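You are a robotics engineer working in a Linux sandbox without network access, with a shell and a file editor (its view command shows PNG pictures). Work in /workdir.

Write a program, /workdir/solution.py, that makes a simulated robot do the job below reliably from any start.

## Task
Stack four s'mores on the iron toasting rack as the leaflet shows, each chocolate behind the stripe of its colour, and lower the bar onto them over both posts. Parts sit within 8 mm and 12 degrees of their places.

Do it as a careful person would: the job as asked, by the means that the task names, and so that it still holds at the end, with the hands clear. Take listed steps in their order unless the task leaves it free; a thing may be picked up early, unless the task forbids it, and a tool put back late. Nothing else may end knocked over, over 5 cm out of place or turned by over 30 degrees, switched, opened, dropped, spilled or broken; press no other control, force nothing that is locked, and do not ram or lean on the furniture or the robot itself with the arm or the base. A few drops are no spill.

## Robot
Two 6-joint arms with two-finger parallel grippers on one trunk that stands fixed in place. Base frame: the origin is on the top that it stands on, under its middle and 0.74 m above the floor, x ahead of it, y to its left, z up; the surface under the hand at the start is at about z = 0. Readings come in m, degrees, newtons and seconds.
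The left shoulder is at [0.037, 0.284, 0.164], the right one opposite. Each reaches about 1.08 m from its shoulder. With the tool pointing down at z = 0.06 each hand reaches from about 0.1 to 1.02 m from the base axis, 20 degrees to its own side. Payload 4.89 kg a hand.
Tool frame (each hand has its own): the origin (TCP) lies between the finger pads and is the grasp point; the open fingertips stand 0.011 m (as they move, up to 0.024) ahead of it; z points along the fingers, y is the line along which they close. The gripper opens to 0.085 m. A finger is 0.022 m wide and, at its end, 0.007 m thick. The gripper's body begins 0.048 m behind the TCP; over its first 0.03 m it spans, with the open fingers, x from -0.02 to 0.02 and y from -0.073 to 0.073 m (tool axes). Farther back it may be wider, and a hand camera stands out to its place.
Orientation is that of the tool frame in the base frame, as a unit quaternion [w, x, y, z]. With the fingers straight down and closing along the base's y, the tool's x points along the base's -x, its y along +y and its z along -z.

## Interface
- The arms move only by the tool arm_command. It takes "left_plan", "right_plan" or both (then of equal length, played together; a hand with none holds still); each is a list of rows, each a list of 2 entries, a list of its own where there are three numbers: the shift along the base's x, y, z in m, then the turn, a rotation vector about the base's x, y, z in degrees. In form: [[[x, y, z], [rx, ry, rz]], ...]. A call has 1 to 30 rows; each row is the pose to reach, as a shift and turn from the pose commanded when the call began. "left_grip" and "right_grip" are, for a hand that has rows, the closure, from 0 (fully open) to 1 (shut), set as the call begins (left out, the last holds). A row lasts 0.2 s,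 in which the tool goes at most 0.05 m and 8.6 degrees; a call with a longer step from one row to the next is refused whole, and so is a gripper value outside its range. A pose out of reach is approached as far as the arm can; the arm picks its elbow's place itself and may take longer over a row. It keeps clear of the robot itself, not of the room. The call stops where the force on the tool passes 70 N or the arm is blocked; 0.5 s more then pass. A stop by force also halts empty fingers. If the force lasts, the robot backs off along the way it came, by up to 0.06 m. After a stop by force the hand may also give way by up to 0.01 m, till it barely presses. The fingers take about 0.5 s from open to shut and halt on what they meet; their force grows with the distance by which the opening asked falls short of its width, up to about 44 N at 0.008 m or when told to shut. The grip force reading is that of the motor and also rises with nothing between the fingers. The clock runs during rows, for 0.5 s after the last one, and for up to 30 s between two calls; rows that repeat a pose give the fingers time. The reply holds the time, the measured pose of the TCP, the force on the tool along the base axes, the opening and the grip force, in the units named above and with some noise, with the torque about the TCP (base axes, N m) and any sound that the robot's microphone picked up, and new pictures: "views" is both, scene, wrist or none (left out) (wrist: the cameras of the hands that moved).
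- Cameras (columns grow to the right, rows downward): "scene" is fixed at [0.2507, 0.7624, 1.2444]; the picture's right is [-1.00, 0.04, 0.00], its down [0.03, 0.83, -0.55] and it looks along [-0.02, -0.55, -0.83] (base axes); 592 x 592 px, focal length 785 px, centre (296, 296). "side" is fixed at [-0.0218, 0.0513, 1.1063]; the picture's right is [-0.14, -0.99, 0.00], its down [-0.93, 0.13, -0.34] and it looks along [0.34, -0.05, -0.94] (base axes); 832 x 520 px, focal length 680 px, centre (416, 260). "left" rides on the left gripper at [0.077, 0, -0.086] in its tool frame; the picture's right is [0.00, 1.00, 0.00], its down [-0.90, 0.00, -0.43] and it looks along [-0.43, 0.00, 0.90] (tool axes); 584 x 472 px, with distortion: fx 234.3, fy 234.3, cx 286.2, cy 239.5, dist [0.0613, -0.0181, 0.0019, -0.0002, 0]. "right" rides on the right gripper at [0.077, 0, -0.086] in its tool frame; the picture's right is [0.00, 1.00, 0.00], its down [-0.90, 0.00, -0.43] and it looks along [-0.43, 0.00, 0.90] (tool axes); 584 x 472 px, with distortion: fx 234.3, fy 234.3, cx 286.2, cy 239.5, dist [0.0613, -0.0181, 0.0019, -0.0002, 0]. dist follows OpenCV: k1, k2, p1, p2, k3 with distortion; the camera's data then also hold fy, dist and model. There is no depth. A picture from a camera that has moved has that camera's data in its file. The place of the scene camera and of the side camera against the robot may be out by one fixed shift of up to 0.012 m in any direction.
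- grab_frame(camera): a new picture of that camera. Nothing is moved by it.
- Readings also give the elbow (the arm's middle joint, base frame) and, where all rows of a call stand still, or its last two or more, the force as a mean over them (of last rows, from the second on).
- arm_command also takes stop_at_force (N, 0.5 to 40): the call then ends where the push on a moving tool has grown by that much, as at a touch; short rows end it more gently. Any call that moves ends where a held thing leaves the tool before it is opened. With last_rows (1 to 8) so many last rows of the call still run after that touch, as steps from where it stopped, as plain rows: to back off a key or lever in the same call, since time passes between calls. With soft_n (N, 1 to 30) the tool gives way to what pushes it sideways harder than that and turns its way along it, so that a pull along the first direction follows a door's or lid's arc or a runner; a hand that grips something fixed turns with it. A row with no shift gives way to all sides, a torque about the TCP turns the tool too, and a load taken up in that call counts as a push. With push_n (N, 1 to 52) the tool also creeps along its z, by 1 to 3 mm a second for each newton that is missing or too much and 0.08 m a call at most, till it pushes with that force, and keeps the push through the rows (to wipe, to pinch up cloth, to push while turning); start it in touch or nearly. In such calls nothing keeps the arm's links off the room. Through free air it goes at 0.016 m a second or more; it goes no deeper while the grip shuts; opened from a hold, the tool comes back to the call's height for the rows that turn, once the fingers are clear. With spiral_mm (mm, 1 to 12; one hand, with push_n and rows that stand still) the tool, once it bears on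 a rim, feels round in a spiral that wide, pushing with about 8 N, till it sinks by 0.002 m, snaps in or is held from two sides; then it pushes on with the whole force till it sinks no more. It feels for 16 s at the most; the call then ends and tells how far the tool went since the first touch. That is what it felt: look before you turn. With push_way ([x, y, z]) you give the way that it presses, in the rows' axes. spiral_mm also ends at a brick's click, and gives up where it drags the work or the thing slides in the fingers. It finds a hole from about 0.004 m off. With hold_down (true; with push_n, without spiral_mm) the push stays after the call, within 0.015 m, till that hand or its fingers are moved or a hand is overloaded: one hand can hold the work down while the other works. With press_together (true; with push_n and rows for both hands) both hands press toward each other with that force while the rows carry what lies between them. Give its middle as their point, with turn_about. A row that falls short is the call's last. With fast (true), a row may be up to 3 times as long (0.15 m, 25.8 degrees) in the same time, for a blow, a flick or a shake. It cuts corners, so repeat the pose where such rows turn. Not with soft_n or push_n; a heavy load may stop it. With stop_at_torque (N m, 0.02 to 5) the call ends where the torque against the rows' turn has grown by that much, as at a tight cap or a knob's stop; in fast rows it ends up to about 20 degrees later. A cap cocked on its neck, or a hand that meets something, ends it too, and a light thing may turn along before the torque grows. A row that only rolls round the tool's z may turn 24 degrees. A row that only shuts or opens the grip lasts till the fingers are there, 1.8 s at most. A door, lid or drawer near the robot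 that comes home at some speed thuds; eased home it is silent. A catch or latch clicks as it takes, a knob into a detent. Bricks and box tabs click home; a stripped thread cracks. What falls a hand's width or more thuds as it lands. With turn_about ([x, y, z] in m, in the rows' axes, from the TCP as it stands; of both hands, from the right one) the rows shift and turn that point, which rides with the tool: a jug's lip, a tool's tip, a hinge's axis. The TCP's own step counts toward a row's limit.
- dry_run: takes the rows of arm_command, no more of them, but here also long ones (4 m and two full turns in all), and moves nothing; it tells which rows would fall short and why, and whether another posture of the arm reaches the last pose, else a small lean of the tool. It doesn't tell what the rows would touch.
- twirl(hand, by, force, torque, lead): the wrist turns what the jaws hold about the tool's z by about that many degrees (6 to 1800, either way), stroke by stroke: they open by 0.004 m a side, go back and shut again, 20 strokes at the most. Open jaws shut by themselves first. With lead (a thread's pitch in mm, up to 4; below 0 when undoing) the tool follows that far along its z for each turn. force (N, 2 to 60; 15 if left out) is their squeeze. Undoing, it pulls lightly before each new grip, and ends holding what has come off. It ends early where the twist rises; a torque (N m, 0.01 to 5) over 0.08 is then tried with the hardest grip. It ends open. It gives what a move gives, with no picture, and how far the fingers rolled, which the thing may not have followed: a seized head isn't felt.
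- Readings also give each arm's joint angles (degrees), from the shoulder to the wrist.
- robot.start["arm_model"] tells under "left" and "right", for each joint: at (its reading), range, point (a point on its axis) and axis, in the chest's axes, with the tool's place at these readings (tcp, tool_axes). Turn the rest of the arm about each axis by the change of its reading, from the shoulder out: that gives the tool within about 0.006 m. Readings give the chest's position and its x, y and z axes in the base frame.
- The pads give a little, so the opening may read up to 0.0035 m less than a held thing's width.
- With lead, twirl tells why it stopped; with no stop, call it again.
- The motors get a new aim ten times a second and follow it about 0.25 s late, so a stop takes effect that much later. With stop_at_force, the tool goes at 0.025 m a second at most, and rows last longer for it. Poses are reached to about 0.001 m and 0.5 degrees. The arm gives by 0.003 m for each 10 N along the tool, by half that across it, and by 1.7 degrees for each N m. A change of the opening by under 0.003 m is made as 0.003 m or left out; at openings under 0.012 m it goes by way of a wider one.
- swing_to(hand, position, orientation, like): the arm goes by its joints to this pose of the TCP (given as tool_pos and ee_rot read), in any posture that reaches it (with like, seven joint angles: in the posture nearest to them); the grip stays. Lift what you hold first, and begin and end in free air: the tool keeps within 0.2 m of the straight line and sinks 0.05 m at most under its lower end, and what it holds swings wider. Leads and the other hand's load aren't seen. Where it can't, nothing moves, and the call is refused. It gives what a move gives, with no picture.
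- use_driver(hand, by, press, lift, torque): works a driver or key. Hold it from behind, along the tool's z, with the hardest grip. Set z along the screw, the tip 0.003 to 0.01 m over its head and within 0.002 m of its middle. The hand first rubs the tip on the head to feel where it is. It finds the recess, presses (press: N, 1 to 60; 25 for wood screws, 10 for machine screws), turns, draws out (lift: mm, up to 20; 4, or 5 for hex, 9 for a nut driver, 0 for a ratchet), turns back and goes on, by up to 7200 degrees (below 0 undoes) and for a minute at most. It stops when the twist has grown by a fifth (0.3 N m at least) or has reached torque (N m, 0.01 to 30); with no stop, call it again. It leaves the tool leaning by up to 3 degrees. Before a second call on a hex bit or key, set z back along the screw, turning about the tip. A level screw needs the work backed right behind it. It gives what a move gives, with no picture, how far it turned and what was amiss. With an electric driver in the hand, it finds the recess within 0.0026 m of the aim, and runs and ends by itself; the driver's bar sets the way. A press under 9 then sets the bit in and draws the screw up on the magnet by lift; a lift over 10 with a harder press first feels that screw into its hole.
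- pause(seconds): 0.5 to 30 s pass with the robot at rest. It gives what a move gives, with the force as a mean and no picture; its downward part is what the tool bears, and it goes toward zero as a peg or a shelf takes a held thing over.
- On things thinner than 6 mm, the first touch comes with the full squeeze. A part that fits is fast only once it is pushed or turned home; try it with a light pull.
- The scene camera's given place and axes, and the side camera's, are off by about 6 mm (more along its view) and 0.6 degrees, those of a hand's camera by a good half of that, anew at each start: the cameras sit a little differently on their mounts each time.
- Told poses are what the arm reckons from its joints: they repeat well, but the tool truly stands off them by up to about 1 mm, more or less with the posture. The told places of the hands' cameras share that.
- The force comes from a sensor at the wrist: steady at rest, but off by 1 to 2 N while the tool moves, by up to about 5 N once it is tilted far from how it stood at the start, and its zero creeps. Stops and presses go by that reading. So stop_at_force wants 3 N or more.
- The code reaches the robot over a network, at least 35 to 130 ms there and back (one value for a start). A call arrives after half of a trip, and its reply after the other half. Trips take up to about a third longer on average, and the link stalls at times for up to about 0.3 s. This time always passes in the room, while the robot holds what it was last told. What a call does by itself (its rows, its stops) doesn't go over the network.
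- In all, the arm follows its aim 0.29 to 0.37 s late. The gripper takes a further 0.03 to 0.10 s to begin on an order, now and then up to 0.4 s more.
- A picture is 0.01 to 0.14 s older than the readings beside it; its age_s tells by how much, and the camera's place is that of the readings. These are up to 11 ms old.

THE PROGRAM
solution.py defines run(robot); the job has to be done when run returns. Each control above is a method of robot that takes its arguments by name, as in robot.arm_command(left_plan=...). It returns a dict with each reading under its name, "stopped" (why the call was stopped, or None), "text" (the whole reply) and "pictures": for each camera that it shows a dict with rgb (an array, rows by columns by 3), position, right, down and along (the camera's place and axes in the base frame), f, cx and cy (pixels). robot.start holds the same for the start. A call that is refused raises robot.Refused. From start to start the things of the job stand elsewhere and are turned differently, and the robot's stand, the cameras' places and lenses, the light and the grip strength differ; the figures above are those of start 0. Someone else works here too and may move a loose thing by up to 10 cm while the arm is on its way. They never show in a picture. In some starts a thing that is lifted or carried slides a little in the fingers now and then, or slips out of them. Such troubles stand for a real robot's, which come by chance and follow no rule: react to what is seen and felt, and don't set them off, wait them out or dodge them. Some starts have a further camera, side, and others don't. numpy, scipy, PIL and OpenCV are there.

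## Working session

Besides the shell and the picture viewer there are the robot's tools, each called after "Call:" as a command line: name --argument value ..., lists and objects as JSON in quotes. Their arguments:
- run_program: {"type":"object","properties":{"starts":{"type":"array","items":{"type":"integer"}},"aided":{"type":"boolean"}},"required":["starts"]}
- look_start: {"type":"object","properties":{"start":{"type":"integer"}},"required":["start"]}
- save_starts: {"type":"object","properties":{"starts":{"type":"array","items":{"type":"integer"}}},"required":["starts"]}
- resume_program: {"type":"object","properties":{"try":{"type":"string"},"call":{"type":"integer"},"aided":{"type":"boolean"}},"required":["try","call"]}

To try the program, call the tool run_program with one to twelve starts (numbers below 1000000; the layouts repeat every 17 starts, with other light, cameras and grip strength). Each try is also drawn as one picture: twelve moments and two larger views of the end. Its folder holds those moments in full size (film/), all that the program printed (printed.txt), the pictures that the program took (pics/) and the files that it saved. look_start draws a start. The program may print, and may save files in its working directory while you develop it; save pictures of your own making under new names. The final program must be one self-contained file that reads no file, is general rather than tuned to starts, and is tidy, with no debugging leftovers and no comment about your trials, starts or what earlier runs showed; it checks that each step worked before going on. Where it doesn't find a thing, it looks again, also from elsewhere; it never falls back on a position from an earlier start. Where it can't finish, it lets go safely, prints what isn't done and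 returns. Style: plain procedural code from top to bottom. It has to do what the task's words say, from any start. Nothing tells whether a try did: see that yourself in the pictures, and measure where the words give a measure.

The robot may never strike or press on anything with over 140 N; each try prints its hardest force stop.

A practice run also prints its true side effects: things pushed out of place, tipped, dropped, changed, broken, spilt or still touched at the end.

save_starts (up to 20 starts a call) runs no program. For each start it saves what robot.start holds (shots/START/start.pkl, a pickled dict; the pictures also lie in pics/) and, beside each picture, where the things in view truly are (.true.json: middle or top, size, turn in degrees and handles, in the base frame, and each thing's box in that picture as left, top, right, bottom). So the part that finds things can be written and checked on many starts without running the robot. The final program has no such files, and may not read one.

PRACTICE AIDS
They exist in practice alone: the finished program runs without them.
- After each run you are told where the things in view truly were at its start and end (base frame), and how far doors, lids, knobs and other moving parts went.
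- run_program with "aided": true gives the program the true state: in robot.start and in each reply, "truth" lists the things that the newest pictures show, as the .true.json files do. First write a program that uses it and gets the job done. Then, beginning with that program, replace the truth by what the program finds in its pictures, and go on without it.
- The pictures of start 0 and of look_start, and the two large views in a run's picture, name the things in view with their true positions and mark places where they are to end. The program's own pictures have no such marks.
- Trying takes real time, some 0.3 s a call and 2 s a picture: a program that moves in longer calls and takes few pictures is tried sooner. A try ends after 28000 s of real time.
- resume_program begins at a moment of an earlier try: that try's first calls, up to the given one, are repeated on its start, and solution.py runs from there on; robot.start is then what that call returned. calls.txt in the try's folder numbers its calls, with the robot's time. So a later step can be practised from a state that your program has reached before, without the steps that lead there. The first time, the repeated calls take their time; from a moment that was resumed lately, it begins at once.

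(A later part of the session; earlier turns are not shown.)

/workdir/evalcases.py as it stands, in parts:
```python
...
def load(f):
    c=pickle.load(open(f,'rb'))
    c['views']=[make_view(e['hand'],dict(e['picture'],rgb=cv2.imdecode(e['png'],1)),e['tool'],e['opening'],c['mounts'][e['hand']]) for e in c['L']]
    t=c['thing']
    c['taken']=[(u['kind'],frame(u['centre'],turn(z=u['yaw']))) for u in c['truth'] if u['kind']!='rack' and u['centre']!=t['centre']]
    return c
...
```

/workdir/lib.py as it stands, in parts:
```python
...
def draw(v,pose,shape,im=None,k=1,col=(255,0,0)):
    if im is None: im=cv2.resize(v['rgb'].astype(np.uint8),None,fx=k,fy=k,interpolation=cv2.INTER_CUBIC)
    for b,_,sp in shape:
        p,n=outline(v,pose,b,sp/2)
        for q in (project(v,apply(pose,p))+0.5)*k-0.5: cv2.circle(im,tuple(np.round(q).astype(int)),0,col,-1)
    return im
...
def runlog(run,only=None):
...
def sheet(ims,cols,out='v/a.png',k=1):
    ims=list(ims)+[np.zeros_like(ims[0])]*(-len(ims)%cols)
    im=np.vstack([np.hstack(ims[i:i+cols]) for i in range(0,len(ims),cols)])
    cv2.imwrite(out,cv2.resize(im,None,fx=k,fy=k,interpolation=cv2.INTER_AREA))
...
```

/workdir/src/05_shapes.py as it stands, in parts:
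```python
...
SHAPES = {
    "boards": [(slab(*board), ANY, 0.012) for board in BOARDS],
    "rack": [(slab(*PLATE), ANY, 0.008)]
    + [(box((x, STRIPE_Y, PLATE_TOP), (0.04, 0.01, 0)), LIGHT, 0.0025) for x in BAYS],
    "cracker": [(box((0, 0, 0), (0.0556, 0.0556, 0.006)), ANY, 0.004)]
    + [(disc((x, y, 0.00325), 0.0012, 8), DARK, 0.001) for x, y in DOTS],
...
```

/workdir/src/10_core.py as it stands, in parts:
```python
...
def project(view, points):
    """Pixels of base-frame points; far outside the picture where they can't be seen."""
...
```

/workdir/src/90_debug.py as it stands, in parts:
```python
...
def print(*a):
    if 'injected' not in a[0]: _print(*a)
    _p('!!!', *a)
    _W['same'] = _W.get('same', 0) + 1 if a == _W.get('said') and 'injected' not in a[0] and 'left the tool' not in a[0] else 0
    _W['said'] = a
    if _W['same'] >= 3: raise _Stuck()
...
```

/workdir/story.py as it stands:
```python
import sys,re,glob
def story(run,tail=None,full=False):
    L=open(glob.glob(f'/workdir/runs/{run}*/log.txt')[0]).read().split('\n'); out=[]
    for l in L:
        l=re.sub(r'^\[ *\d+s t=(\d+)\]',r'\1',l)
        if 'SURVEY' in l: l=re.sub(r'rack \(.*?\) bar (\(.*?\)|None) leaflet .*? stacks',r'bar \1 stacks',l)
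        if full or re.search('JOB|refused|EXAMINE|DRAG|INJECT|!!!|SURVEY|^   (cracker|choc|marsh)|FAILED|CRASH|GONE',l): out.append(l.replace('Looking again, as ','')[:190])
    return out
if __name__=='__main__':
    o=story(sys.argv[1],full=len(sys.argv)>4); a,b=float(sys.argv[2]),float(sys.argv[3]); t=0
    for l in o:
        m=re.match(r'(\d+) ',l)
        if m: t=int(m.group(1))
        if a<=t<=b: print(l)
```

Call:
run_program --starts '[148,149,150,151,152,153,154,155]' --aided true

```text
start 148: the program ran to its end; ended at 1936 s after 765 calls; force stops 0; side effects: none; picture: runs/024_start148/film.png
truly, at the start (base frame, m): iron toasting rack middle [0.271, -0.002, 0.038], turned -91.0 degrees; graham cracker middle [0.334, 0.263, 0.018], turned -102.0 degrees; graham cracker middle [0.339, 0.351, 0.018], turned -88.0 degrees; graham cracker middle [0.246, 0.276, 0.018], turned -86.0 degrees; graham cracker middle [0.253, 0.359, 0.018], turned -91.0 degrees; graham cracker middle [0.337, -0.26, 0.018], turned -94.0 degrees; graham cracker middle [0.34, -0.338, 0.018], turned -86.0 degrees; graham cracker middle [0.253, -0.275, 0.018], turned -85.0 degrees; graham cracker middle [0.256, -0.36, 0.018], turned -84.0 degrees; milk chocolate square middle [0.435, 0.12, 0.019], turned -90.0 degrees; white chocolate square middle [0.435, 0.267, 0.019], turned -90.0 degrees; milk chocolate square middle [0.433, 0.183, 0.019], turned -93.0 degrees; white chocolate square middle [0.433, 0.324, 0.019], turned -87.0 degrees; marshmallow middle [0.148, -0.018, 0.015], turned -73.0 degrees; marshmallow middle [0.441, -0.1, 0.023], turned 8.0 degrees; marshmallow middle [0.469, 0.038, 0.015], turned -144.0 degrees
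truly, at the end (base frame, m): iron toasting rack middle [0.271, -0.002, 0.038], turned -91.0 degrees; graham cracker middle [0.275, -0.042, 0.009], turned 89.0 degrees; graham cracker middle [0.273, -0.121, 0.009], turned 179.0 degrees; graham cracker middle [0.275, -0.043, 0.053], turned 89.0 degrees; graham cracker middle [0.278, 0.118, 0.053], turned -91.0 degrees; graham cracker middle [0.278, 0.118, 0.009], turned -90.0 degrees; graham cracker middle [0.276, 0.037, 0.009], turned 89.0 degrees; graham cracker middle [0.277, 0.037, 0.053], turned 179.0 degrees; graham cracker middle [0.274, -0.122, 0.053], turned -91.0 degrees; milk chocolate square middle [0.279, 0.118, 0.016], turned -1.0 degrees; white chocolate square middle [0.277, 0.038, 0.016], turned -91.0 degrees; milk chocolate square middle [0.276, -0.041, 0.016], turned 180.0 degrees; white chocolate square middle [0.272, -0.122, 0.016], turned -180.0 degrees; marshmallow middle [0.271, -0.122, 0.034], turned 19.0 degrees; marshmallow middle [0.273, -0.041, 0.034], turned -81.0 degrees; marshmallow middle [0.275, 0.118, 0.034], turned -54.0 degrees
Looking again, as the fingers met something beside the bar.
Looking again, as neither arm can carry the bar.
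Looking again, as neither arm can carry the bar.
Looking again, as neither arm can carry the bar.
Looking again, as neither arm can carry the bar.
STUCK [4, 4, 4, 4]

start 149: the program ran to its end; ended at 3888 s after 1065 calls; force stops 2, the hardest at 70 N; side effects: none; picture: runs/024_start149/film.png
truly, at the start (base frame, m): iron toasting rack middle [0.198, -0.014, 0.038], turned -78.0 degrees; graham cracker middle [0.34, 0.277, 0.018], turned -94.0 degrees; graham cracker middle [0.341, 0.359, 0.018], turned -89.0 degrees; graham cracker middle [0.259, 0.274, 0.018], turned -93.0 degrees; graham cracker middle [0.257, 0.367, 0.018], turned -88.0 degrees; graham cracker middle [0.338, -0.273, 0.018], turned -88.0 degrees; graham cracker middle [0.342, -0.362, 0.018], turned -90.0 degrees; graham cracker middle [0.253, -0.283, 0.018], turned -82.0 degrees; graham cracker middle [0.253, -0.359, 0.018], turned -91.0 degrees; milk chocolate square middle [0.435, 0.12, 0.019], turned -90.0 degrees; white chocolate square middle [0.435, 0.267, 0.019], turned -90.0 degrees; milk chocolate square middle [0.435, 0.193, 0.019], turned -90.0 degrees; white chocolate square middle [0.435, 0.34, 0.019], turned -90.0 degrees; marshmallow middle [0.429, 0.022, 0.015], turned 21.0 degrees; marshmallow middle [0.525, -0.323, 0.015], turned 119.0 degrees; marshmallow middle [0.407, -0.035, 0.015], turned 101.0 degrees
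truly, at the end (base frame, m): iron toasting rack middle [0.198, -0.014, 0.038], turned -78.0 degrees; graham cracker middle [0.21, -0.052, 0.009], turned 101.0 degrees; graham cracker middle [0.178, 0.104, 0.009], turned 12.0 degrees; graham cracker middle [0.223, 0.115, 0.013], turned -168.0 degrees; graham cracker middle [0.23, -0.047, 0.018], turned 179.0 degrees; graham cracker middle [0.195, 0.026, 0.009], turned -168.0 degrees; graham cracker middle [0.226, -0.13, 0.009], turned 102.0 degrees; graham cracker middle [0.25, 0.029, 0.01], turned -4.0 degrees; graham cracker middle [0.221, -0.12, 0.022], turned 0.0 degrees; milk chocolate square middle [0.194, -0.05, 0.016], turned -173.0 degrees; white chocolate square middle [0.199, -0.131, 0.016], turned -175.0 degrees; milk chocolate square middle [0.178, 0.104, 0.016], turned -168.0 degrees; white chocolate square middle [0.196, 0.026, 0.016], turned -168.0 degrees; marshmallow middle [0.047, -0.046, 0.016], turned -86.0 degrees; marshmallow middle [0.193, 0.026, 0.034], turned 35.0 degrees; marshmallow middle [0.175, 0.103, 0.034], turned -31.0 degrees
Looking again, as the arm was stopped in row 23 (left hand): the held thing left the tool; the commanded pose is now the measured one.
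Looking again, as the arm was stopped in row 26 (left hand): the force on the tool passed its limit at 70 N (the readings are from after the stop); the commanded pose is now the measured one.
Looking again, as the arm was stopped in row 25 (left hand): the force on the tool passed its limit at 70 N (the readings are from after the stop); the commanded pose is now the measured one.
Looking again, as the cracker has slid in the fingers.
Looking again, as the arm was stopped in row 28 (right hand): the held thing left the tool; the commanded pose is now the measured one.
STUCK [3, 3, 2, 2]

start 150: the program ran to its end; ended at 1511 s after 625 calls; force stops 0; side effects: none; picture: runs/024_start150/film.png
truly, at the start (base frame, m): iron toasting rack middle [0.199, 0.07, 0.038], turned -65.0 degrees; graham cracker middle [0.343, 0.359, 0.018], turned -92.0 degrees; graham cracker middle [0.343, 0.465, 0.018], turned -82.0 degrees; graham cracker middle [0.253, 0.371, 0.018], turned -88.0 degrees; graham cracker middle [0.255, 0.456, 0.018], turned -86.0 degrees; graham cracker middle [0.332, -0.179, 0.018], turned -92.0 degrees; graham cracker middle [0.34, -0.259, 0.018], turned -90.0 degrees; graham cracker middle [0.255, -0.181, 0.018], turned -96.0 degrees; graham cracker middle [0.253, -0.259, 0.018], turned -91.0 degrees; milk chocolate square middle [0.435, 0.22, 0.019], turned -90.0 degrees; white chocolate square middle [0.435, 0.375, 0.019], turned -89.0 degrees; milk chocolate square middle [0.435, 0.287, 0.019], turned -92.0 degrees; white chocolate square middle [0.435, 0.44, 0.019], turned -90.0 degrees; marshmallow middle [0.43, -0.129, 0.023], turned -62.0 degrees; marshmallow middle [0.44, 0.099, 0.015], turned 108.0 degrees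; marshmallow middle [0.505, -0.204, 0.015], turned 16.0 degrees
truly, at the end (base frame, m): iron toasting rack middle [0.199, 0.07, 0.038], turned -65.0 degrees; graham cracker middle [0.152, 0.181, 0.009], turned -155.0 degrees; graham cracker middle [0.186, 0.108, 0.052], turned 26.0 degrees; graham cracker middle [0.152, 0.181, 0.052], turned -155.0 degrees; graham cracker middle [0.221, 0.036, 0.052], turned -154.0 degrees; graham cracker middle [0.187, 0.108, 0.009], turned -154.0 degrees; graham cracker middle [0.256, -0.037, 0.009], turned -155.0 degrees; graham cracker middle [0.221, 0.035, 0.009], turned -154.0 degrees; graham cracker middle [0.255, -0.037, 0.052], turned -154.0 degrees; milk chocolate square middle [0.22, 0.035, 0.016], turned -154.0 degrees; white chocolate square middle [0.255, -0.037, 0.016], turned -154.0 degrees; milk chocolate square middle [0.151, 0.18, 0.016], turned -153.0 degrees; white chocolate square middle [0.188, 0.108, 0.016], turned -154.0 degrees; marshmallow middle [0.222, 0.035, 0.034], turned -122.0 degrees; marshmallow middle [0.255, -0.035, 0.034], turned 37.0 degrees; marshmallow middle [0.188, 0.109, 0.034], turned -34.0 degrees
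Looking again, as the arm was stopped in row 19 (left hand): the held thing left the tool; the commanded pose is now the measured one.
Looking again, as the bar is not where it was.
The four s'mores are stacked and the bar is on them.

start 151: the program ran to its end; ended at 1454 s after 590 calls; force stops 0; side effects: none; picture: runs/024_start151/film.png
truly, at the start (base frame, m): iron toasting rack middle [0.221, -0.007, 0.038], turned -99.0 degrees; graham cracker middle [0.345, 0.279, 0.018], turned -95.0 degrees; graham cracker middle [0.332, 0.366, 0.018], turned -87.0 degrees; graham cracker middle [0.257, 0.275, 0.018], turned -82.0 degrees; graham cracker middle [0.247, 0.358, 0.018], turned -94.0 degrees; graham cracker middle [0.34, -0.273, 0.018], turned -89.0 degrees; graham cracker middle [0.341, -0.359, 0.018], turned -89.0 degrees; graham cracker middle [0.247, -0.282, 0.018], turned -86.0 degrees; graham cracker middle [0.251, -0.362, 0.018], turned -90.0 degrees; milk chocolate square middle [0.435, 0.121, 0.019], turned -90.0 degrees; white chocolate square middle [0.437, 0.271, 0.019], turned -95.0 degrees; milk chocolate square middle [0.435, 0.194, 0.019], turned -90.0 degrees; white chocolate square middle [0.433, 0.331, 0.019], turned -86.0 degrees; marshmallow middle [0.46, -0.021, 0.015], turned -20.0 degrees; marshmallow middle [0.512, -0.286, 0.015], turned 91.0 degrees; marshmallow middle [0.205, -0.473, 0.015], turned -42.0 degrees
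truly, at the end (base frame, m): iron toasting rack middle [0.221, -0.007, 0.038], turned -99.0 degrees; graham cracker middle [0.245, 0.111, 0.009], turned -100.0 degrees; graham cracker middle [0.207, -0.126, 0.009], turned 171.0 degrees; graham cracker middle [0.208, -0.126, 0.052], turned -9.0 degrees; graham cracker middle [0.245, 0.111, 0.052], turned 171.0 degrees; graham cracker middle [0.22, -0.047, 0.009], turned -9.0 degrees; graham cracker middle [0.232, 0.032, 0.009], turned -99.0 degrees; graham cracker middle [0.232, 0.032, 0.052], turned -9.0 degrees; graham cracker middle [0.22, -0.046, 0.052], turned -9.0 degrees; milk chocolate square middle [0.218, -0.047, 0.016], turned -9.0 degrees; white chocolate square middle [0.233, 0.032, 0.016], turned -100.0 degrees; milk chocolate square middle [0.246, 0.111, 0.016], turned -8.0 degrees; white chocolate square middle [0.208, -0.126, 0.016], turned 171.0 degrees; marshmallow middle [0.233, 0.033, 0.034], turned 67.0 degrees; marshmallow middle [0.219, -0.046, 0.034], turned 168.0 degrees; marshmallow middle [0.244, 0.111, 0.034], turned -124.0 degrees
The four s'mores are stacked and the bar is on them.

start 152: the program ran to its end; ended at 2029 s after 777 calls; force stops 0; side effects: none; picture: runs/024_start152/film.png
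truly, at the start (base frame, m): iron toasting rack middle [0.277, -0.016, 0.038], turned -88.0 degrees; graham cracker middle [0.344, 0.262, 0.018], turned -93.0 degrees; graham cracker middle [0.336, 0.365, 0.018], turned -87.0 degrees; graham cracker middle [0.262, 0.266, 0.018], turned -86.0 degrees; graham cracker middle [0.252, 0.345, 0.018], turned -86.0 degrees; graham cracker middle [0.341, -0.271, 0.018], turned -92.0 degrees; graham cracker middle [0.341, -0.356, 0.018], turned -83.0 degrees; graham cracker middle [0.255, -0.277, 0.018], turned -87.0 degrees; graham cracker middle [0.252, -0.363, 0.018], turned -87.0 degrees; milk chocolate square middle [0.435, 0.12, 0.019], turned -90.0 degrees; white chocolate square middle [0.436, 0.253, 0.019], turned -84.0 degrees; milk chocolate square middle [0.435, 0.193, 0.019], turned -90.0 degrees; white chocolate square middle [0.435, 0.34, 0.019], turned -90.0 degrees; marshmallow middle [0.128, -0.071, 0.015], turned -124.0 degrees; marshmallow middle [0.43, -0.029, 0.015], turned 33.0 degrees; marshmallow middle [0.527, -0.05, 0.015], turned -118.0 degrees
truly, at the end (base frame, m): iron toasting rack middle [0.277, -0.016, 0.038], turned -88.0 degrees; graham cracker middle [0.283, -0.055, 0.009], turned 91.0 degrees; graham cracker middle [0.281, 0.024, 0.009], turned -179.0 degrees; graham cracker middle [0.281, 0.022, 0.053], turned -178.0 degrees; graham cracker middle [0.283, -0.055, 0.053], turned 1.0 degrees; graham cracker middle [0.278, 0.105, 0.009], turned 2.0 degrees; graham cracker middle [0.285, -0.137, 0.009], turned -89.0 degrees; graham cracker middle [0.278, 0.104, 0.053], turned 91.0 degrees; graham cracker middle [0.284, -0.138, 0.053], turned -179.0 degrees; milk chocolate square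 middle [0.283, -0.055, 0.016], turned -179.0 degrees; white chocolate square middle [0.286, -0.137, 0.016], turned 90.0 degrees; milk chocolate square middle [0.279, 0.105, 0.016], turned 3.0 degrees; white chocolate square middle [0.281, 0.024, 0.016], turned -177.0 degrees; marshmallow middle [0.284, -0.054, 0.034], turned -165.0 degrees; marshmallow middle [0.281, 0.024, 0.034], turned -59.0 degrees; marshmallow middle [0.278, 0.105, 0.034], turned -20.0 degrees
Looking again, as neither arm can carry the bar.
Looking again, as neither arm can carry the bar.
Looking again, as neither arm can carry the bar.
Looking again, as neither arm can carry the bar.
STUCK [4, 4, 4, 4]

start 153: the program ran to its end; ended at 2905 s after 1068 calls; force stops 0; side effects: none; picture: runs/024_start153/film.png
truly, at the start (base frame, m): iron toasting rack middle [0.254, -0.007, 0.038], turned -90.0 degrees; graham cracker middle [0.341, 0.271, 0.018], turned -92.0 degrees; graham cracker middle [0.338, 0.362, 0.018], turned -94.0 degrees; graham cracker middle [0.26, 0.283, 0.018], turned -88.0 degrees; graham cracker middle [0.261, 0.372, 0.018], turned -94.0 degrees; graham cracker middle [0.34, -0.267, 0.018], turned -84.0 degrees; graham cracker middle [0.337, -0.372, 0.018], turned -88.0 degrees; graham cracker middle [0.253, -0.28, 0.018], turned -93.0 degrees; graham cracker middle [0.255, -0.362, 0.018], turned -88.0 degrees; milk chocolate square middle [0.435, 0.12, 0.019], turned -90.0 degrees; white chocolate square middle [0.432, 0.28, 0.019], turned -89.0 degrees; milk chocolate square middle [0.435, 0.193, 0.019], turned -90.0 degrees; white chocolate square middle [0.433, 0.336, 0.019], turned -87.0 degrees; marshmallow middle [0.158, -0.08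, 0.015], turned 146.0 degrees; marshmallow middle [0.438, -0.06, 0.015], turned -95.0 degrees; marshmallow middle [0.53, -0.433, 0.015], turned 53.0 degrees
truly, at the end (base frame, m): iron toasting rack middle [0.254, -0.007, 0.038], turned -90.0 degrees; graham cracker middle [0.258, 0.033, 0.009], turned 0.0 degrees; graham cracker middle [0.259, -0.127, 0.009], turned 90.0 degrees; graham cracker middle [0.259, -0.046, 0.053], turned 90.0 degrees; graham cracker middle [0.258, 0.034, 0.053], turned -90.0 degrees; graham cracker middle [0.259, 0.113, 0.009], turned 0.0 degrees; graham cracker middle [0.258, -0.047, 0.009], turned 90.0 degrees; graham cracker middle [0.259, 0.115, 0.053], turned 91.0 degrees; graham cracker middle [0.259, -0.128, 0.053], turned -180.0 degrees; milk chocolate square middle [0.259, 0.113, 0.016], turned 1.0 degrees; white chocolate square middle [0.259, 0.034, 0.016], turned -90.0 degrees; milk chocolate square middle [0.259, -0.047, 0.016], turned -180.0 degrees; white chocolate square middle [0.26, -0.127, 0.016], turned -179.0 degrees; marshmallow middle [0.259, -0.127, 0.034], turned 57.0 degrees; marshmallow middle [0.256, -0.047, 0.034], turned 11.0 degrees; marshmallow middle [0.257, 0.114, 0.034], turned 142.0 degrees
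Looking again, as the marshmallow is not where it was.
Looking again, as the right arm fell short.
The hands are not clear yet, as the right arm fell short.
Looking again, as the arm was stopped in row 4 (left hand): the arm was blocked (arm near the other arm); the commanded pose is now the measured one.
The hands are not clear yet, as the right arm fell short.
Looking again, as the left arm fell short.
Looking again, as neither arm can carry the bar.
Looking again, as neither arm can carry the bar.
Looking again, as neither arm can carry the bar.
Looking again, as neither arm can carry the bar.
STUCK [4, 4, 4, 4]

start 154: the program ran to its end; ended at 1168 s after 471 calls; force stops 0; side effects: none; picture: runs/024_start154/film.png
truly, at the start (base frame, m): iron toasting rack middle [0.229, -0.002, 0.038], turned -103.0 degrees; graham cracker middle [0.341, 0.273, 0.018], turned -99.0 degrees; graham cracker middle [0.341, 0.359, 0.018], turned -89.0 degrees; graham cracker middle [0.248, 0.282, 0.018], turned -93.0 degrees; graham cracker middle [0.261, 0.37, 0.018], turned -89.0 degrees; graham cracker middle [0.341, -0.271, 0.018], turned -92.0 degrees; graham cracker middle [0.348, -0.35, 0.018], turned -88.0 degrees; graham cracker middle [0.253, -0.271, 0.018], turned -88.0 degrees; graham cracker middle [0.271, -0.366, 0.018], turned -96.0 degrees; milk chocolate square middle [0.435, 0.12, 0.019], turned -90.0 degrees; white chocolate square middle [0.435, 0.267, 0.019], turned -90.0 degrees; milk chocolate square middle [0.437, 0.201, 0.019], turned -86.0 degrees; white chocolate square middle [0.436, 0.329, 0.019], turned -87.0 degrees; marshmallow middle [0.451, 0.042, 0.015], turned -178.0 degrees; marshmallow middle [0.441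, -0.471, 0.015], turned -35.0 degrees; marshmallow middle [0.457, -0.046, 0.015], turned -160.0 degrees
truly, at the end (base frame, m): iron toasting rack middle [0.229, -0.002, 0.038], turned -103.0 degrees; graham cracker middle [0.224, -0.042, 0.009], turned -104.0 degrees; graham cracker middle [0.206, -0.119, 0.009], turned -14.0 degrees; graham cracker middle [0.261, 0.114, 0.052], turned -103.0 degrees; graham cracker middle [0.206, -0.119, 0.052], turned 77.0 degrees; graham cracker middle [0.262, 0.114, 0.009], turned -13.0 degrees; graham cracker middle [0.243, 0.036, 0.009], turned -14.0 degrees; graham cracker middle [0.243, 0.036, 0.052], turned -14.0 degrees; graham cracker middle [0.225, -0.042, 0.052], turned -13.0 degrees; milk chocolate square middle [0.262, 0.114, 0.016], turned -13.0 degrees; white chocolate square middle [0.207, -0.119, 0.016], turned -13.0 degrees; milk chocolate square middle [0.225, -0.041, 0.016], turned -13.0 degrees; white chocolate square middle [0.243, 0.036, 0.016], turned -14.0 degrees; marshmallow middle [0.261, 0.114, 0.034], turned -96.0 degrees; marshmallow middle [0.224, -0.041, 0.034], turned 43.0 degrees; marshmallow middle [0.242, 0.037, 0.034], turned -92.0 degrees
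The four s'mores are stacked and the bar is on them.

start 155: the program ran to its end; ended at 2290 s after 913 calls; force stops 0; side effects: none; picture: runs/024_start155/film.png
truly, at the start (base frame, m): iron toasting rack middle [0.27, 0.1, 0.038], turned -90.0 degrees; graham cracker middle [0.347, 0.363, 0.018], turned -94.0 degrees; graham cracker middle [0.339, 0.461, 0.018], turned -104.0 degrees; graham cracker middle [0.252, 0.371, 0.018], turned -106.0 degrees; graham cracker middle [0.257, 0.449, 0.018], turned -91.0 degrees; graham cracker middle [0.334, -0.166, 0.018], turned -94.0 degrees; graham cracker middle [0.342, -0.262, 0.018], turned -97.0 degrees; graham cracker middle [0.246, -0.167, 0.018], turned -87.0 degrees; graham cracker middle [0.253, -0.259, 0.018], turned -91.0 degrees; milk chocolate square middle [0.434, 0.237, 0.019], turned -87.0 degrees; white chocolate square middle [0.433, 0.352, 0.019], turned -94.0 degrees; milk chocolate square middle [0.435, 0.294, 0.019], turned -90.0 degrees; white chocolate square middle [0.436, 0.412, 0.019], turned -91.0 degrees; marshmallow middle [0.476, -0.002, 0.019], turned 17.0 degrees; marshmallow middle [0.149, -0.064, 0.015], turned 167.0 degrees; marshmallow middle [0.069, -0.205, 0.015], turned -129.0 degrees
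truly, at the end (base frame, m): iron toasting rack middle [0.27, 0.1, 0.038], turned -90.0 degrees; graham cracker middle [0.274, 0.22, 0.009], turned -90.0 degrees; graham cracker middle [0.276, -0.021, 0.053], turned 0.0 degrees; graham cracker middle [0.275, 0.22, 0.053], turned -180.0 degrees; graham cracker middle [0.275, 0.14, 0.053], turned -180.0 degrees; graham cracker middle [0.275, -0.02, 0.009], turned 90.0 degrees; graham cracker middle [0.274, 0.061, 0.009], turned -90.0 degrees; graham cracker middle [0.275, 0.141, 0.009], turned 1.0 degrees; graham cracker middle [0.275, 0.061, 0.053], turned -89.0 degrees; milk chocolate square middle [0.276, 0.06, 0.016], turned 90.0 degrees; white chocolate square middle [0.276, -0.02, 0.016], turned 90.0 degrees; milk chocolate square middle [0.275, 0.222, 0.016], turned 1.0 degrees; white chocolate square middle [0.276, 0.139, 0.016], turned 89.0 degrees; marshmallow middle [0.279, 0.223, 0.034], turned 97.0 degrees; marshmallow middle [0.274, 0.137, 0.034], turned 127.0 degrees; marshmallow middle [0.275, 0.058, 0.034], turned -155.0 degrees
Looking again, as the arm was stopped in row 6 (right hand): the held thing left the tool; the commanded pose is now the measured one.
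Looking again, as the arm was stopped in row 6 (left hand): the held thing left the tool; the commanded pose is now the measured one.
Looking again, as neither arm can carry the bar.
Looking again, as neither arm can carry the bar.
Looking again, as neither arm can carry the bar.
Looking again, as neither arm can carry the bar.
STUCK [4, 4, 4, 4]
```

```bash
cd /workdir; python3 - <<'EOF'
from story import story
o=story('024_start149'); 
for l in o:
    if 'SURVEY' in l and 'stacks [3, 3, 3, 3]' in l: break
i=o.index(l)
for l in o[i:i+60]: print(l[:175])
EOF
```

```text
941 SURVEY to view 136 bar (340.1,23.7,0.0 yaw 83.7 tilt 0) stacks [3, 3, 3, 3] loose 4 missing [0, 0, 0] 
952 JOB left cracker (258.6,274.2,18.2 yaw -2.2 tilt 0) -> bay 2 (210.6,-51.7,52.8 yaw -78.0 tilt 0) lean 12 hold [ 4.1  0.  18.9]
969 INJECT cracker 13 28 (308.4,63.3,100.0 yaw 124.5 tilt 10)
970 !!! injected drop.
1048 EXAMINE cracker [304.4 131.    6.2] views 146 150 (304.5,130.7,3.2 yaw 48.3 tilt 0)  TRUTH-est [-0.5  0.3  1.8] yaw 0.7 tilt 4
1048 SURVEY to view 150 bar (340.0,23.7,0.0 yaw 83.7 tilt 0) stacks [3, 3, 3, 3] loose 4 missing [0, 0, 0] 
   cracker (304.5,130.7,3.2 yaw 48.3 tilt 0) 148
1048 JOB left cracker (304.5,130.7,3.2 yaw -41.7 tilt 0) -> bay 0 (177.7,104.8,52.8 yaw -78.0 tilt 0) lean 0 hold [-0.  0. 17.]
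1070 INJECT cracker 4 20 (293.9,126.3,99.6 yaw 129.5 tilt 0)
1072 !!! injected drop.
1148 EXAMINE cracker [300.3 129.7   3.2] views 160 164 (300.4,129.2,3.2 yaw 44.8 tilt 0)  TRUTH-est [ 0.6 -0.2 -0.2] yaw 0.2 tilt 0
1148 SURVEY to view 164 bar (340.1,23.7,0.0 yaw 83.7 tilt 0) stacks [3, 3, 3, 3] loose 4 missing [0, 0, 0] 
   cracker (300.4,129.2,3.2 yaw 44.8 tilt 0) 148
1148 JOB left cracker (300.4,129.2,3.2 yaw -45.2 tilt 0) -> bay 0 (177.7,104.7,52.8 yaw -78.0 tilt 0) lean 0 hold [-0.  0. 17.]
1199 SURVEY to view 176 bar (340.0,23.3,0.0 yaw 83.7 tilt 0) stacks [4, 3, 3, 3] loose 3 missing [0, 0, 0] 
1210 JOB right cracker (252.7,-282.3,18.2 yaw -80.9 tilt 0) -> bay 3 (227.6,-130.2,52.8 yaw -78.0 tilt 0) lean 12 hold [-4.1  0.  18.9]
1228 INJECT cracker 10 19 (148.5,-142.2,85.3 yaw 102.3 tilt 12)
1229 !!! injected drop.
1317 EXAMINE cracker [ 153.5 -167.8    3.2] views 186 190 (153.3,-168.4,3.2 yaw 11.3 tilt 0)  TRUTH-est [-0.3 -0.6 -0.2] yaw -0.3 tilt 0
1317 SURVEY to view 190 bar (340.0,23.7,0.0 yaw 83.7 tilt 0) stacks [4, 3, 3, 3] loose 3 missing [0, 0, 0] 
   cracker (153.3,-168.4,3.2 yaw 11.3 tilt 0) 172
1317 JOB right cracker (153.3,-168.4,3.2 yaw 11.3 tilt 0) -> bay 1 (194.3,26.6,52.8 yaw -78.1 tilt 0) lean 0 hold [-0.  0. 17.]
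1338 INJECT cracker 8 23 (170.5,-97.6,103.5 yaw 158.8 tilt 0)
1340 !!! injected drop.
1423 EXAMINE cracker [ 160.3 -133.8    8.3] views 200 204 (160.3,-134.2,7.2 yaw -2.8 tilt 11)  TRUTH-est [-0.3  0.2  0.8] yaw -0.2 tilt 10
1423 SURVEY to view 204 bar (340.1,23.6,0.0 yaw 83.7 tilt 0) stacks [4, 3, 3, 3] loose 3 missing [0, 0, 0] 
   cracker (160.3,-134.2,7.2 yaw -2.8 tilt 11) 163
1423 JOB right cracker (160.3,-134.2,7.2 yaw 177.2 tilt 11) -> bay 1 (194.4,26.2,52.8 yaw -78.0 tilt 0) lean 12 hold [-4.1  0.  18.9]
1490 SURVEY to view 216 bar (340.1,23.5,0.0 yaw 83.7 tilt 0) stacks [4, 4, 3, 3] loose 2 missing [0, 0, 0] 
1498 JOB right cracker (253.6,-357.9,18.2 yaw -1.1 tilt 0) -> bay 3 (227.5,-130.1,52.8 yaw 102.0 tilt 0) lean 12 hold [ 4.1  0.  18.9]
1532 JOB left cracker (257.4,366.8,18.2 yaw 2.6 tilt 0) -> bay 2 (210.9,-51.9,52.8 yaw -78.0 tilt 0) lean 12 hold [ 4.1  0.  18.9]
1586 SURVEY to view 232 bar (340.0,23.8,0.0 yaw 83.7 tilt 0) stacks [4, 4, 4, 4] loose 0 missing [0, 0, 0] 
1592 JOB left bar (340.0,23.8,0.0 yaw -96.3 tilt 0) -> bay None (202.5,-12.5,56.0 yaw -77.9 tilt 0) lean 0 hold [-0.   0.  29.6]
1619 INJECT bar 10 12 (203.4,-13.3,125.4 yaw 101.9 tilt 0)
1620 !!! injected drop.
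1646   still bar (340.2,23.3,0.0 yaw -96.5 tilt 0) views 8 q 0.03 of 0.60 GONE
1646   still cracker (177.0,103.6,52.8 yaw -78.2 tilt 0) views 3 q 0.23 of 0.42 GONE
1646   still cracker (193.1,27.0,52.8 yaw -77.9 tilt 0) views 2 q 0.27 of 0.42 GONE
1646   still cracker (211.5,-53.0,52.8 yaw -78.3 tilt 0) views 2 q 0.22 of 0.42 GONE
1646   still cracker (226.8,-130.6,52.8 yaw 102.1 tilt 0) views 3 q 0.26 of 0.42 GONE
1646   still cracker (177.0,103.6,52.8 yaw -78.2 tilt 0) views 3 q 0.23 of 0.42 GONE
1646   still cracker (193.1,27.0,52.8 yaw -77.9 tilt 0) views 2 q 0.27 of 0.42 GONE
1646   still cracker (211.5,-53.0,52.8 yaw -78.3 tilt 0) views 2 q 0.22 of 0.42 GONE
1646   still cracker (226.8,-130.6,52.8 yaw 102.1 tilt 0) views 3 q 0.26 of 0.42 GONE
1646   still marshmallow (211.2,-52.9,34.5 yaw -77.9 tilt 0) views 2 q 0.29 of 0.50 GONE
1646   still marshmallow (227.7,-131.4,34.5 yaw -77.6 tilt 0) views 3 q 0.41 of 0.50 GONE
1706 EXAMINE cracker [222.6 115.2  13.8] views 244 247 (222.7,115.2,12.0 yaw 11.6 tilt 21)  TRUTH-est [ 0.3 -0.2  1. ] yaw 0.4 tilt 21
1755 EXAMINE cracker [225.7 115.   18.3] views 247 250 None 
1810 EXAMINE cracker [243.4  44.6  20. ] views 250 253 (235.7,30.1,11.9 yaw 86.3 tilt 10)  TRUTH-est [14.3 -1.1 -1.9] yaw -0.3 tilt 12
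1864 EXAMINE cracker [ 207.4 -171.5   20. ] views 253 256 None 
1919 EXAMINE cracker [207.3 -93.8  20. ] views 256 259 None 
1919   still marshmallow (211.2,-52.9,34.5 yaw -77.9 tilt 0) views 2 q 0.29 of 0.50 GONE
1919   still marshmallow (227.7,-131.4,34.5 yaw -77.6 tilt 0) views 3 q 0.41 of 0.50 GONE
1919   still chocolate (210.9,-52.7,16.0 yaw -78.1 tilt 0) views 2 q 0.19 of 0.42 GONE
1919   still chocolate (227.8,-130.2,16.0 yaw -77.5 tilt 0) views 3 q 0.26 of 0.42 GONE
1975 EXAMINE cracker [229.9 -46.4  20.2] views 259 262 (229.9,-46.0,18.4 yaw -0.7 tilt 19)  TRUTH-est [ 0.1 -1.   0.6] yaw -0.3 tilt 17
2030 EXAMINE cracker [225.7 115.   18.3] views 262 265 None 
2084 EXAMINE cracker [ 207.4 -171.5   20. ] views 265 268 None 
2139 EXAMINE cracker [207.3 -93.8  20. ] views 268 271 None 
2194 EXAMINE cracker [ 209.  -101.7   20. ] views 271 274 None 
```

```bash
cd /workdir && for s in 148 150 151 152 153 154 155; do echo == $s; python3 story.py 024_start$s 0 9999 | grep -A12 "JOB .* bar" | grep -v "^   "| cut -c1-140 | awk '!s[substr($0,6,70)]++' | head -14; done; ls runs/024_start148 runs/024_start148/film | head -30
```

```text
== 148
1235 JOB left bar (363.3,-6.8,0.0 yaw 88.7 tilt 0) -> bay None (276.9,-1.6,56.0 yaw 89.3 tilt 0) lean 0 hold [-0.   0.  29.6]
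1272 INJECT bar 8 11 (275.8,-2.6,125.4 yaw -90.6 tilt 0)
1274 !!! injected drop.
1300   still bar (362.8,-8.0,0.0 yaw 88.3 tilt 0) views 8 q 0.13 of 0.60 GONE
1300   still cracker (277.8,119.3,52.8 yaw -91.2 tilt 0) views 4 q 0.28 of 0.42 GONE
1300   still cracker (277.1,39.1,52.8 yaw -90.8 tilt 0) views 3 q 0.21 of 0.42 GONE
1300   still cracker (275.4,-41.9,52.8 yaw -91.1 tilt 0) views 3 q 0.34 of 0.42 GONE
1300   still cracker (275.0,-120.4,52.8 yaw -90.6 tilt 0) views 3 q 0.33 of 0.42 GONE
1300   still marshmallow (278.5,39.6,34.5 yaw 89.5 tilt 0) views 4 q 0.43 of 0.50 GONE
--
1798 JOB left bar (395.5,-5.2,0.0 yaw 88.7 tilt 0) -> bay None (276.9,-1.4,56.0 yaw 89.3 tilt 0) lean 0 hold [-0.   0.  29.6]
1827 !!! the fingers met something beside the bar.
1852 SURVEY to view 269 bar (395.4,-4.6,0.0 yaw 88.7 tilt 0) stacks [4, 4, 4, 4] loose 0 missing [0, 0, 0] 
1852 !!! neither arm can carry the bar.
== 150
1290 JOB left bar (368.9,100.4,0.0 yaw -87.9 tilt 0) -> bay None (204.1,72.3,56.0 yaw -64.6 tilt 0) lean 0 hold [-0.   0.  29.6]
1315 INJECT bar 4 13 (318.0,84.2,107.8 yaw 99.3 tilt 0)
1316 !!! injected drop.
1342 SURVEY to view 205 bar (368.8,100.4,0.0 yaw -87.6 tilt 0) stacks [4, 4, 4, 4] loose 0 missing [0, 0, 0] 
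1349 JOB left bar (368.8,100.4,0.0 yaw -87.6 tilt 0) -> bay None (204.1,72.3,56.0 yaw -64.6 tilt 0) lean 0 hold [-0.   0.  29.6]
1374 INJECT bar 5 13 (284.3,77.0,112.6 yaw 104.1 tilt 0)
1401 SURVEY to view 217 bar (367.8,97.6,0.0 yaw -87.5 tilt 0) stacks [4, 4, 4, 4] loose 0 missing [0, 0, 0] 
1408 JOB left bar (367.8,97.6,0.0 yaw -87.5 tilt 0) -> bay None (204.3,72.4,56.0 yaw -64.6 tilt 0) lean 0 hold [-0.   0.  29.6]
1416 !!! the bar is not where it was.
1439   still bar (367.8,97.6,0.0 yaw -87.5 tilt 0) views 8 q 0.62 of 0.60 GONE
1439 SURVEY to view 227 bar (357.4,96.5,0.0 yaw 96.3 tilt 0) stacks [4, 4, 4, 4] loose 0 missing [0, 0, 0] 
1458 JOB left bar (357.4,96.5,0.0 yaw -83.7 tilt 0) -> bay None (204.2,72.4,56.0 yaw -64.6 tilt 0) lean 0 hold [-0.   0.  29.6]
1511 !!! The four s'mores are stacked and the bar is on them.
== 151
1393 JOB left bar (350.8,19.0,0.0 yaw -83.7 tilt 0) -> bay None (225.7,-7.4,56.0 yaw -99.1 tilt 0) lean 0 hold [-0.   0.  29.6]
1454 !!! The four s'mores are stacked and the bar is on them.
== 152
1872 JOB left bar (365.5,10.0,0.0 yaw 90.4 tilt 0) -> bay None (282.2,-15.1,56.0 yaw 91.4 tilt 0) lean 0 hold [-0.   0.  29.6]
1908 INJECT bar 7 11 (282.4,-15.4,125.5 yaw -88.5 tilt 0)
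1909 !!! injected drop.
1934   still bar (366.3,9.8,0.0 yaw 90.7 tilt 0) views 8 q 0.27 of 0.60 GONE
1934 SURVEY to view 276 bar (357.1,2.5,0.0 yaw 90.9 tilt 0) stacks [4, 4, 4, 4] loose 0 missing [0, 0, 0] 
1934 !!! neither arm can carry the bar.
1975 SURVEY to view 284 bar (356.8,1.5,0.0 yaw 90.7 tilt 0) stacks [4, 4, 4, 4] loose 0 missing [0, 0, 0] 
2002 SURVEY to view 292 bar (357.5,0.7,0.0 yaw 90.7 tilt 0) stacks [4, 4, 4, 4] loose 0 missing [0, 0, 0] 
2028 SURVEY to view 300 bar (357.0,1.7,0.0 yaw 90.9 tilt 0) stacks [4, 4, 4, 4] loose 0 missing [0, 0, 0] 
== 153
1138 JOB left bar (348.2,-9.1,0.0 yaw 95.5 tilt 0) -> bay None (258.7,-6.9,56.0 yaw 90.0 tilt 0) lean 0 hold [-0.   0.  29.6]
1173 INJECT bar 4 11 (302.3,-9.3,111.9 yaw -87.2 tilt 0)
1174 !!! injected drop.
1200 SURVEY to view 178 bar (348.6,-8.9,0.0 yaw 95.5 tilt 0) stacks [4, 4, 4, 4] loose 0 missing [0, 0, 0] 
1207 JOB left bar (348.6,-8.9,0.0 yaw 95.5 tilt 0) -> bay None (258.8,-7.1,56.0 yaw 90.0 tilt 0) lean 0 hold [-0.   0.  29.6]
1244 INJECT bar 9 11 (258.9,-6.5,125.5 yaw -90.2 tilt 0)
1272   still bar (349.1,-8.2,0.0 yaw 95.4 tilt 0) views 8 q 0.29 of 0.60 GONE
1272   still cracker (258.7,113.5,52.8 yaw -90.0 tilt 0) views 3 q 0.26 of 0.42 GONE
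1272   still cracker (258.6,34.0,52.8 yaw -90.3 tilt 0) views 2 q 0.25 of 0.42 GONE
1272   still cracker (259.2,-46.7,52.8 yaw -90.2 tilt 0) views 2 q 0.25 of 0.42 GONE
1272   still marshmallow (259.4,113.6,34.5 yaw 90.1 tilt 0) views 4 q 0.37 of 0.50 GONE
1272   still marshmallow (259.0,33.0,34.5 yaw -89.7 tilt 0) views 2 q 0.30 of 0.50 GONE
1272   still marshmallow (258.9,-46.4,34.5 yaw -89.8 tilt 0) views 2 q 0.28 of 0.50 GONE
== 154
982 JOB left bar (361.6,18.5,0.0 yaw 87.1 tilt 0) -> bay None (233.7,-3.3,56.0 yaw 76.7 tilt 0) lean 0 hold [-0.   0.  29.6]
1018 INJECT bar 4 12 (313.8,6.7,110.3 yaw -96.6 tilt 0)
1020 !!! injected drop.
1046 SURVEY to view 158 bar (361.3,18.7,0.0 yaw 87.3 tilt 0) stacks [4, 4, 4, 4] loose 0 missing [0, 0, 0] 
1053 JOB left bar (361.3,18.7,0.0 yaw 87.3 tilt 0) -> bay None (233.7,-3.6,56.0 yaw 76.6 tilt 0) lean 0 hold [-0.   0.  29.6]
1090 INJECT bar 11 12 (233.9,-2.4,125.7 yaw -103.4 tilt 0)
1118   still bar (362.3,19.4,0.0 yaw 87.4 tilt 0) views 8 q 0.01 of 0.60 GONE
1118 SURVEY to view 170 bar (230.4,-8.1,50.4 yaw 77.7 tilt 6) stacks [4, 4, 4, 4] loose 0 missing [0, 0, 0] 
1168 !!! The four s'mores are stacked and the bar is on them.
== 155
1582 JOB left bar (365.1,120.3,0.0 yaw -93.2 tilt 0) -> bay None (274.4,99.1,56.0 yaw -90.0 tilt 0) lean 0 hold [-0.   0.  29.6]
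1607 INJECT bar 9 11 (274.4,99.1,125.3 yaw 90.1 tilt 0)
1608 !!! injected drop.
1633   still bar (365.2,120.6,0.0 yaw -93.2 tilt 0) views 7 q 0.37 of 0.60 GONE
1633   still cracker (273.6,140.3,52.8 yaw -90.0 tilt 0) views 4 q 0.38 of 0.42 GONE
1633   still cracker (273.7,59.3,52.8 yaw -90.3 tilt 0) views 4 q 0.37 of 0.42 GONE
1633   still cracker (274.3,-20.2,52.8 yaw -90.4 tilt 0) views 4 q 0.29 of 0.42 GONE
1633   still marshmallow (274.0,137.7,34.5 yaw -90.2 tilt 0) views 5 q 0.35 of 0.50 GONE
1633   still marshmallow (273.2,59.5,34.5 yaw 89.8 tilt 0) views 4 q 0.43 of 0.50 GONE
1692 EXAMINE cracker [343.  -14.3   7.5] views 244 247 (343.2,-14.1,7.1 yaw 82.8 tilt 0)  TRUTH-est [0.8 0.1 0.9] yaw 0.2 tilt 178
runs/024_start148:
calls.txt
film
film.png
log.bin
log.pkl
log.txt
pics
printed.txt
solution.py

runs/024_start148/film:
00_0s.png
01_53s.png
02_138s.png
03_198s.png
04_283s.png
05_439s.png
06_614s.png
07_956s.png
08_1120s.png
09_1335s.png
10_1655s.png
11_1936s.png
```

```bash
cd /workdir && python3 - <<'EOF'
import glob,re,collections
n=collections.Counter(); s=collections.Counter()
for f in sorted(glob.glob('runs/*/log.txt')):
    kind=None; L=open(f).read().split('\n')
    slipstart=any('left the tool' in l and 'INJECT' not in l for l in L)
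    for i,l in enumerate(L):
        m=re.search(r'JOB \w+ (\w+) ',l)
        if m: kind=m.group(1); n[kind]+=1
        if '!!!' in l and 'left the tool' in l:
            s[kind]+=1
            if kind=='bar': print(f,l[:150]); 
print(n,s)
EOF
cat > /tmp/a.py <<'EOF'
from lib import *
ims=[]
for s in (148,152,153,155):
    L,w=pickle.load(open(f'runs/024_start{s}/log.pkl','rb'))
    V,w=runlog(f'024_start{s}',lambda i,e:i>=len(L)-8)
    P=w['bar']['pose']; S=[v for v in V if v]
    v=min(S,key=lambda v:np.linalg.norm(project(v,P[:3,3])-v['centre']))
    print(s,P[:3,3],w['bar_home'][:3,3],w['boards'][:3,3])
    ims.append(draw(v,P,SHAPES['bar'])[:,:,::-1])
sheet(ims,2)
EOF
python3 - < /tmp/a.py
```

```text
runs/018_start101/log.txt [1509s t=962] !!! Looking again, as the arm was stopped in row 5 (left hand): the held thing left the tool; the commanded pose is now the measured one
Counter({'cracker': 593, 'chocolate': 323, 'marshmallow': 303, 'bar': 72}) Counter({'cracker': 15, 'chocolate': 11, 'marshmallow': 9, 'bar': 1})
148 [ 0.4  -0.01  0.  ] [ 0.36 -0.01  0.  ] [0.3 0.  0. ]
152 [0.36 0.   0.  ] [0.37 0.01 0.  ] [0.3 0.  0. ]
153 [ 0.34 -0.01  0.  ] [ 0.35 -0.01  0.  ] [0.3 0.  0. ]
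155 [0.35 0.1  0.  ] [0.37 0.12 0.  ] [0.3 0.1 0. ]
```

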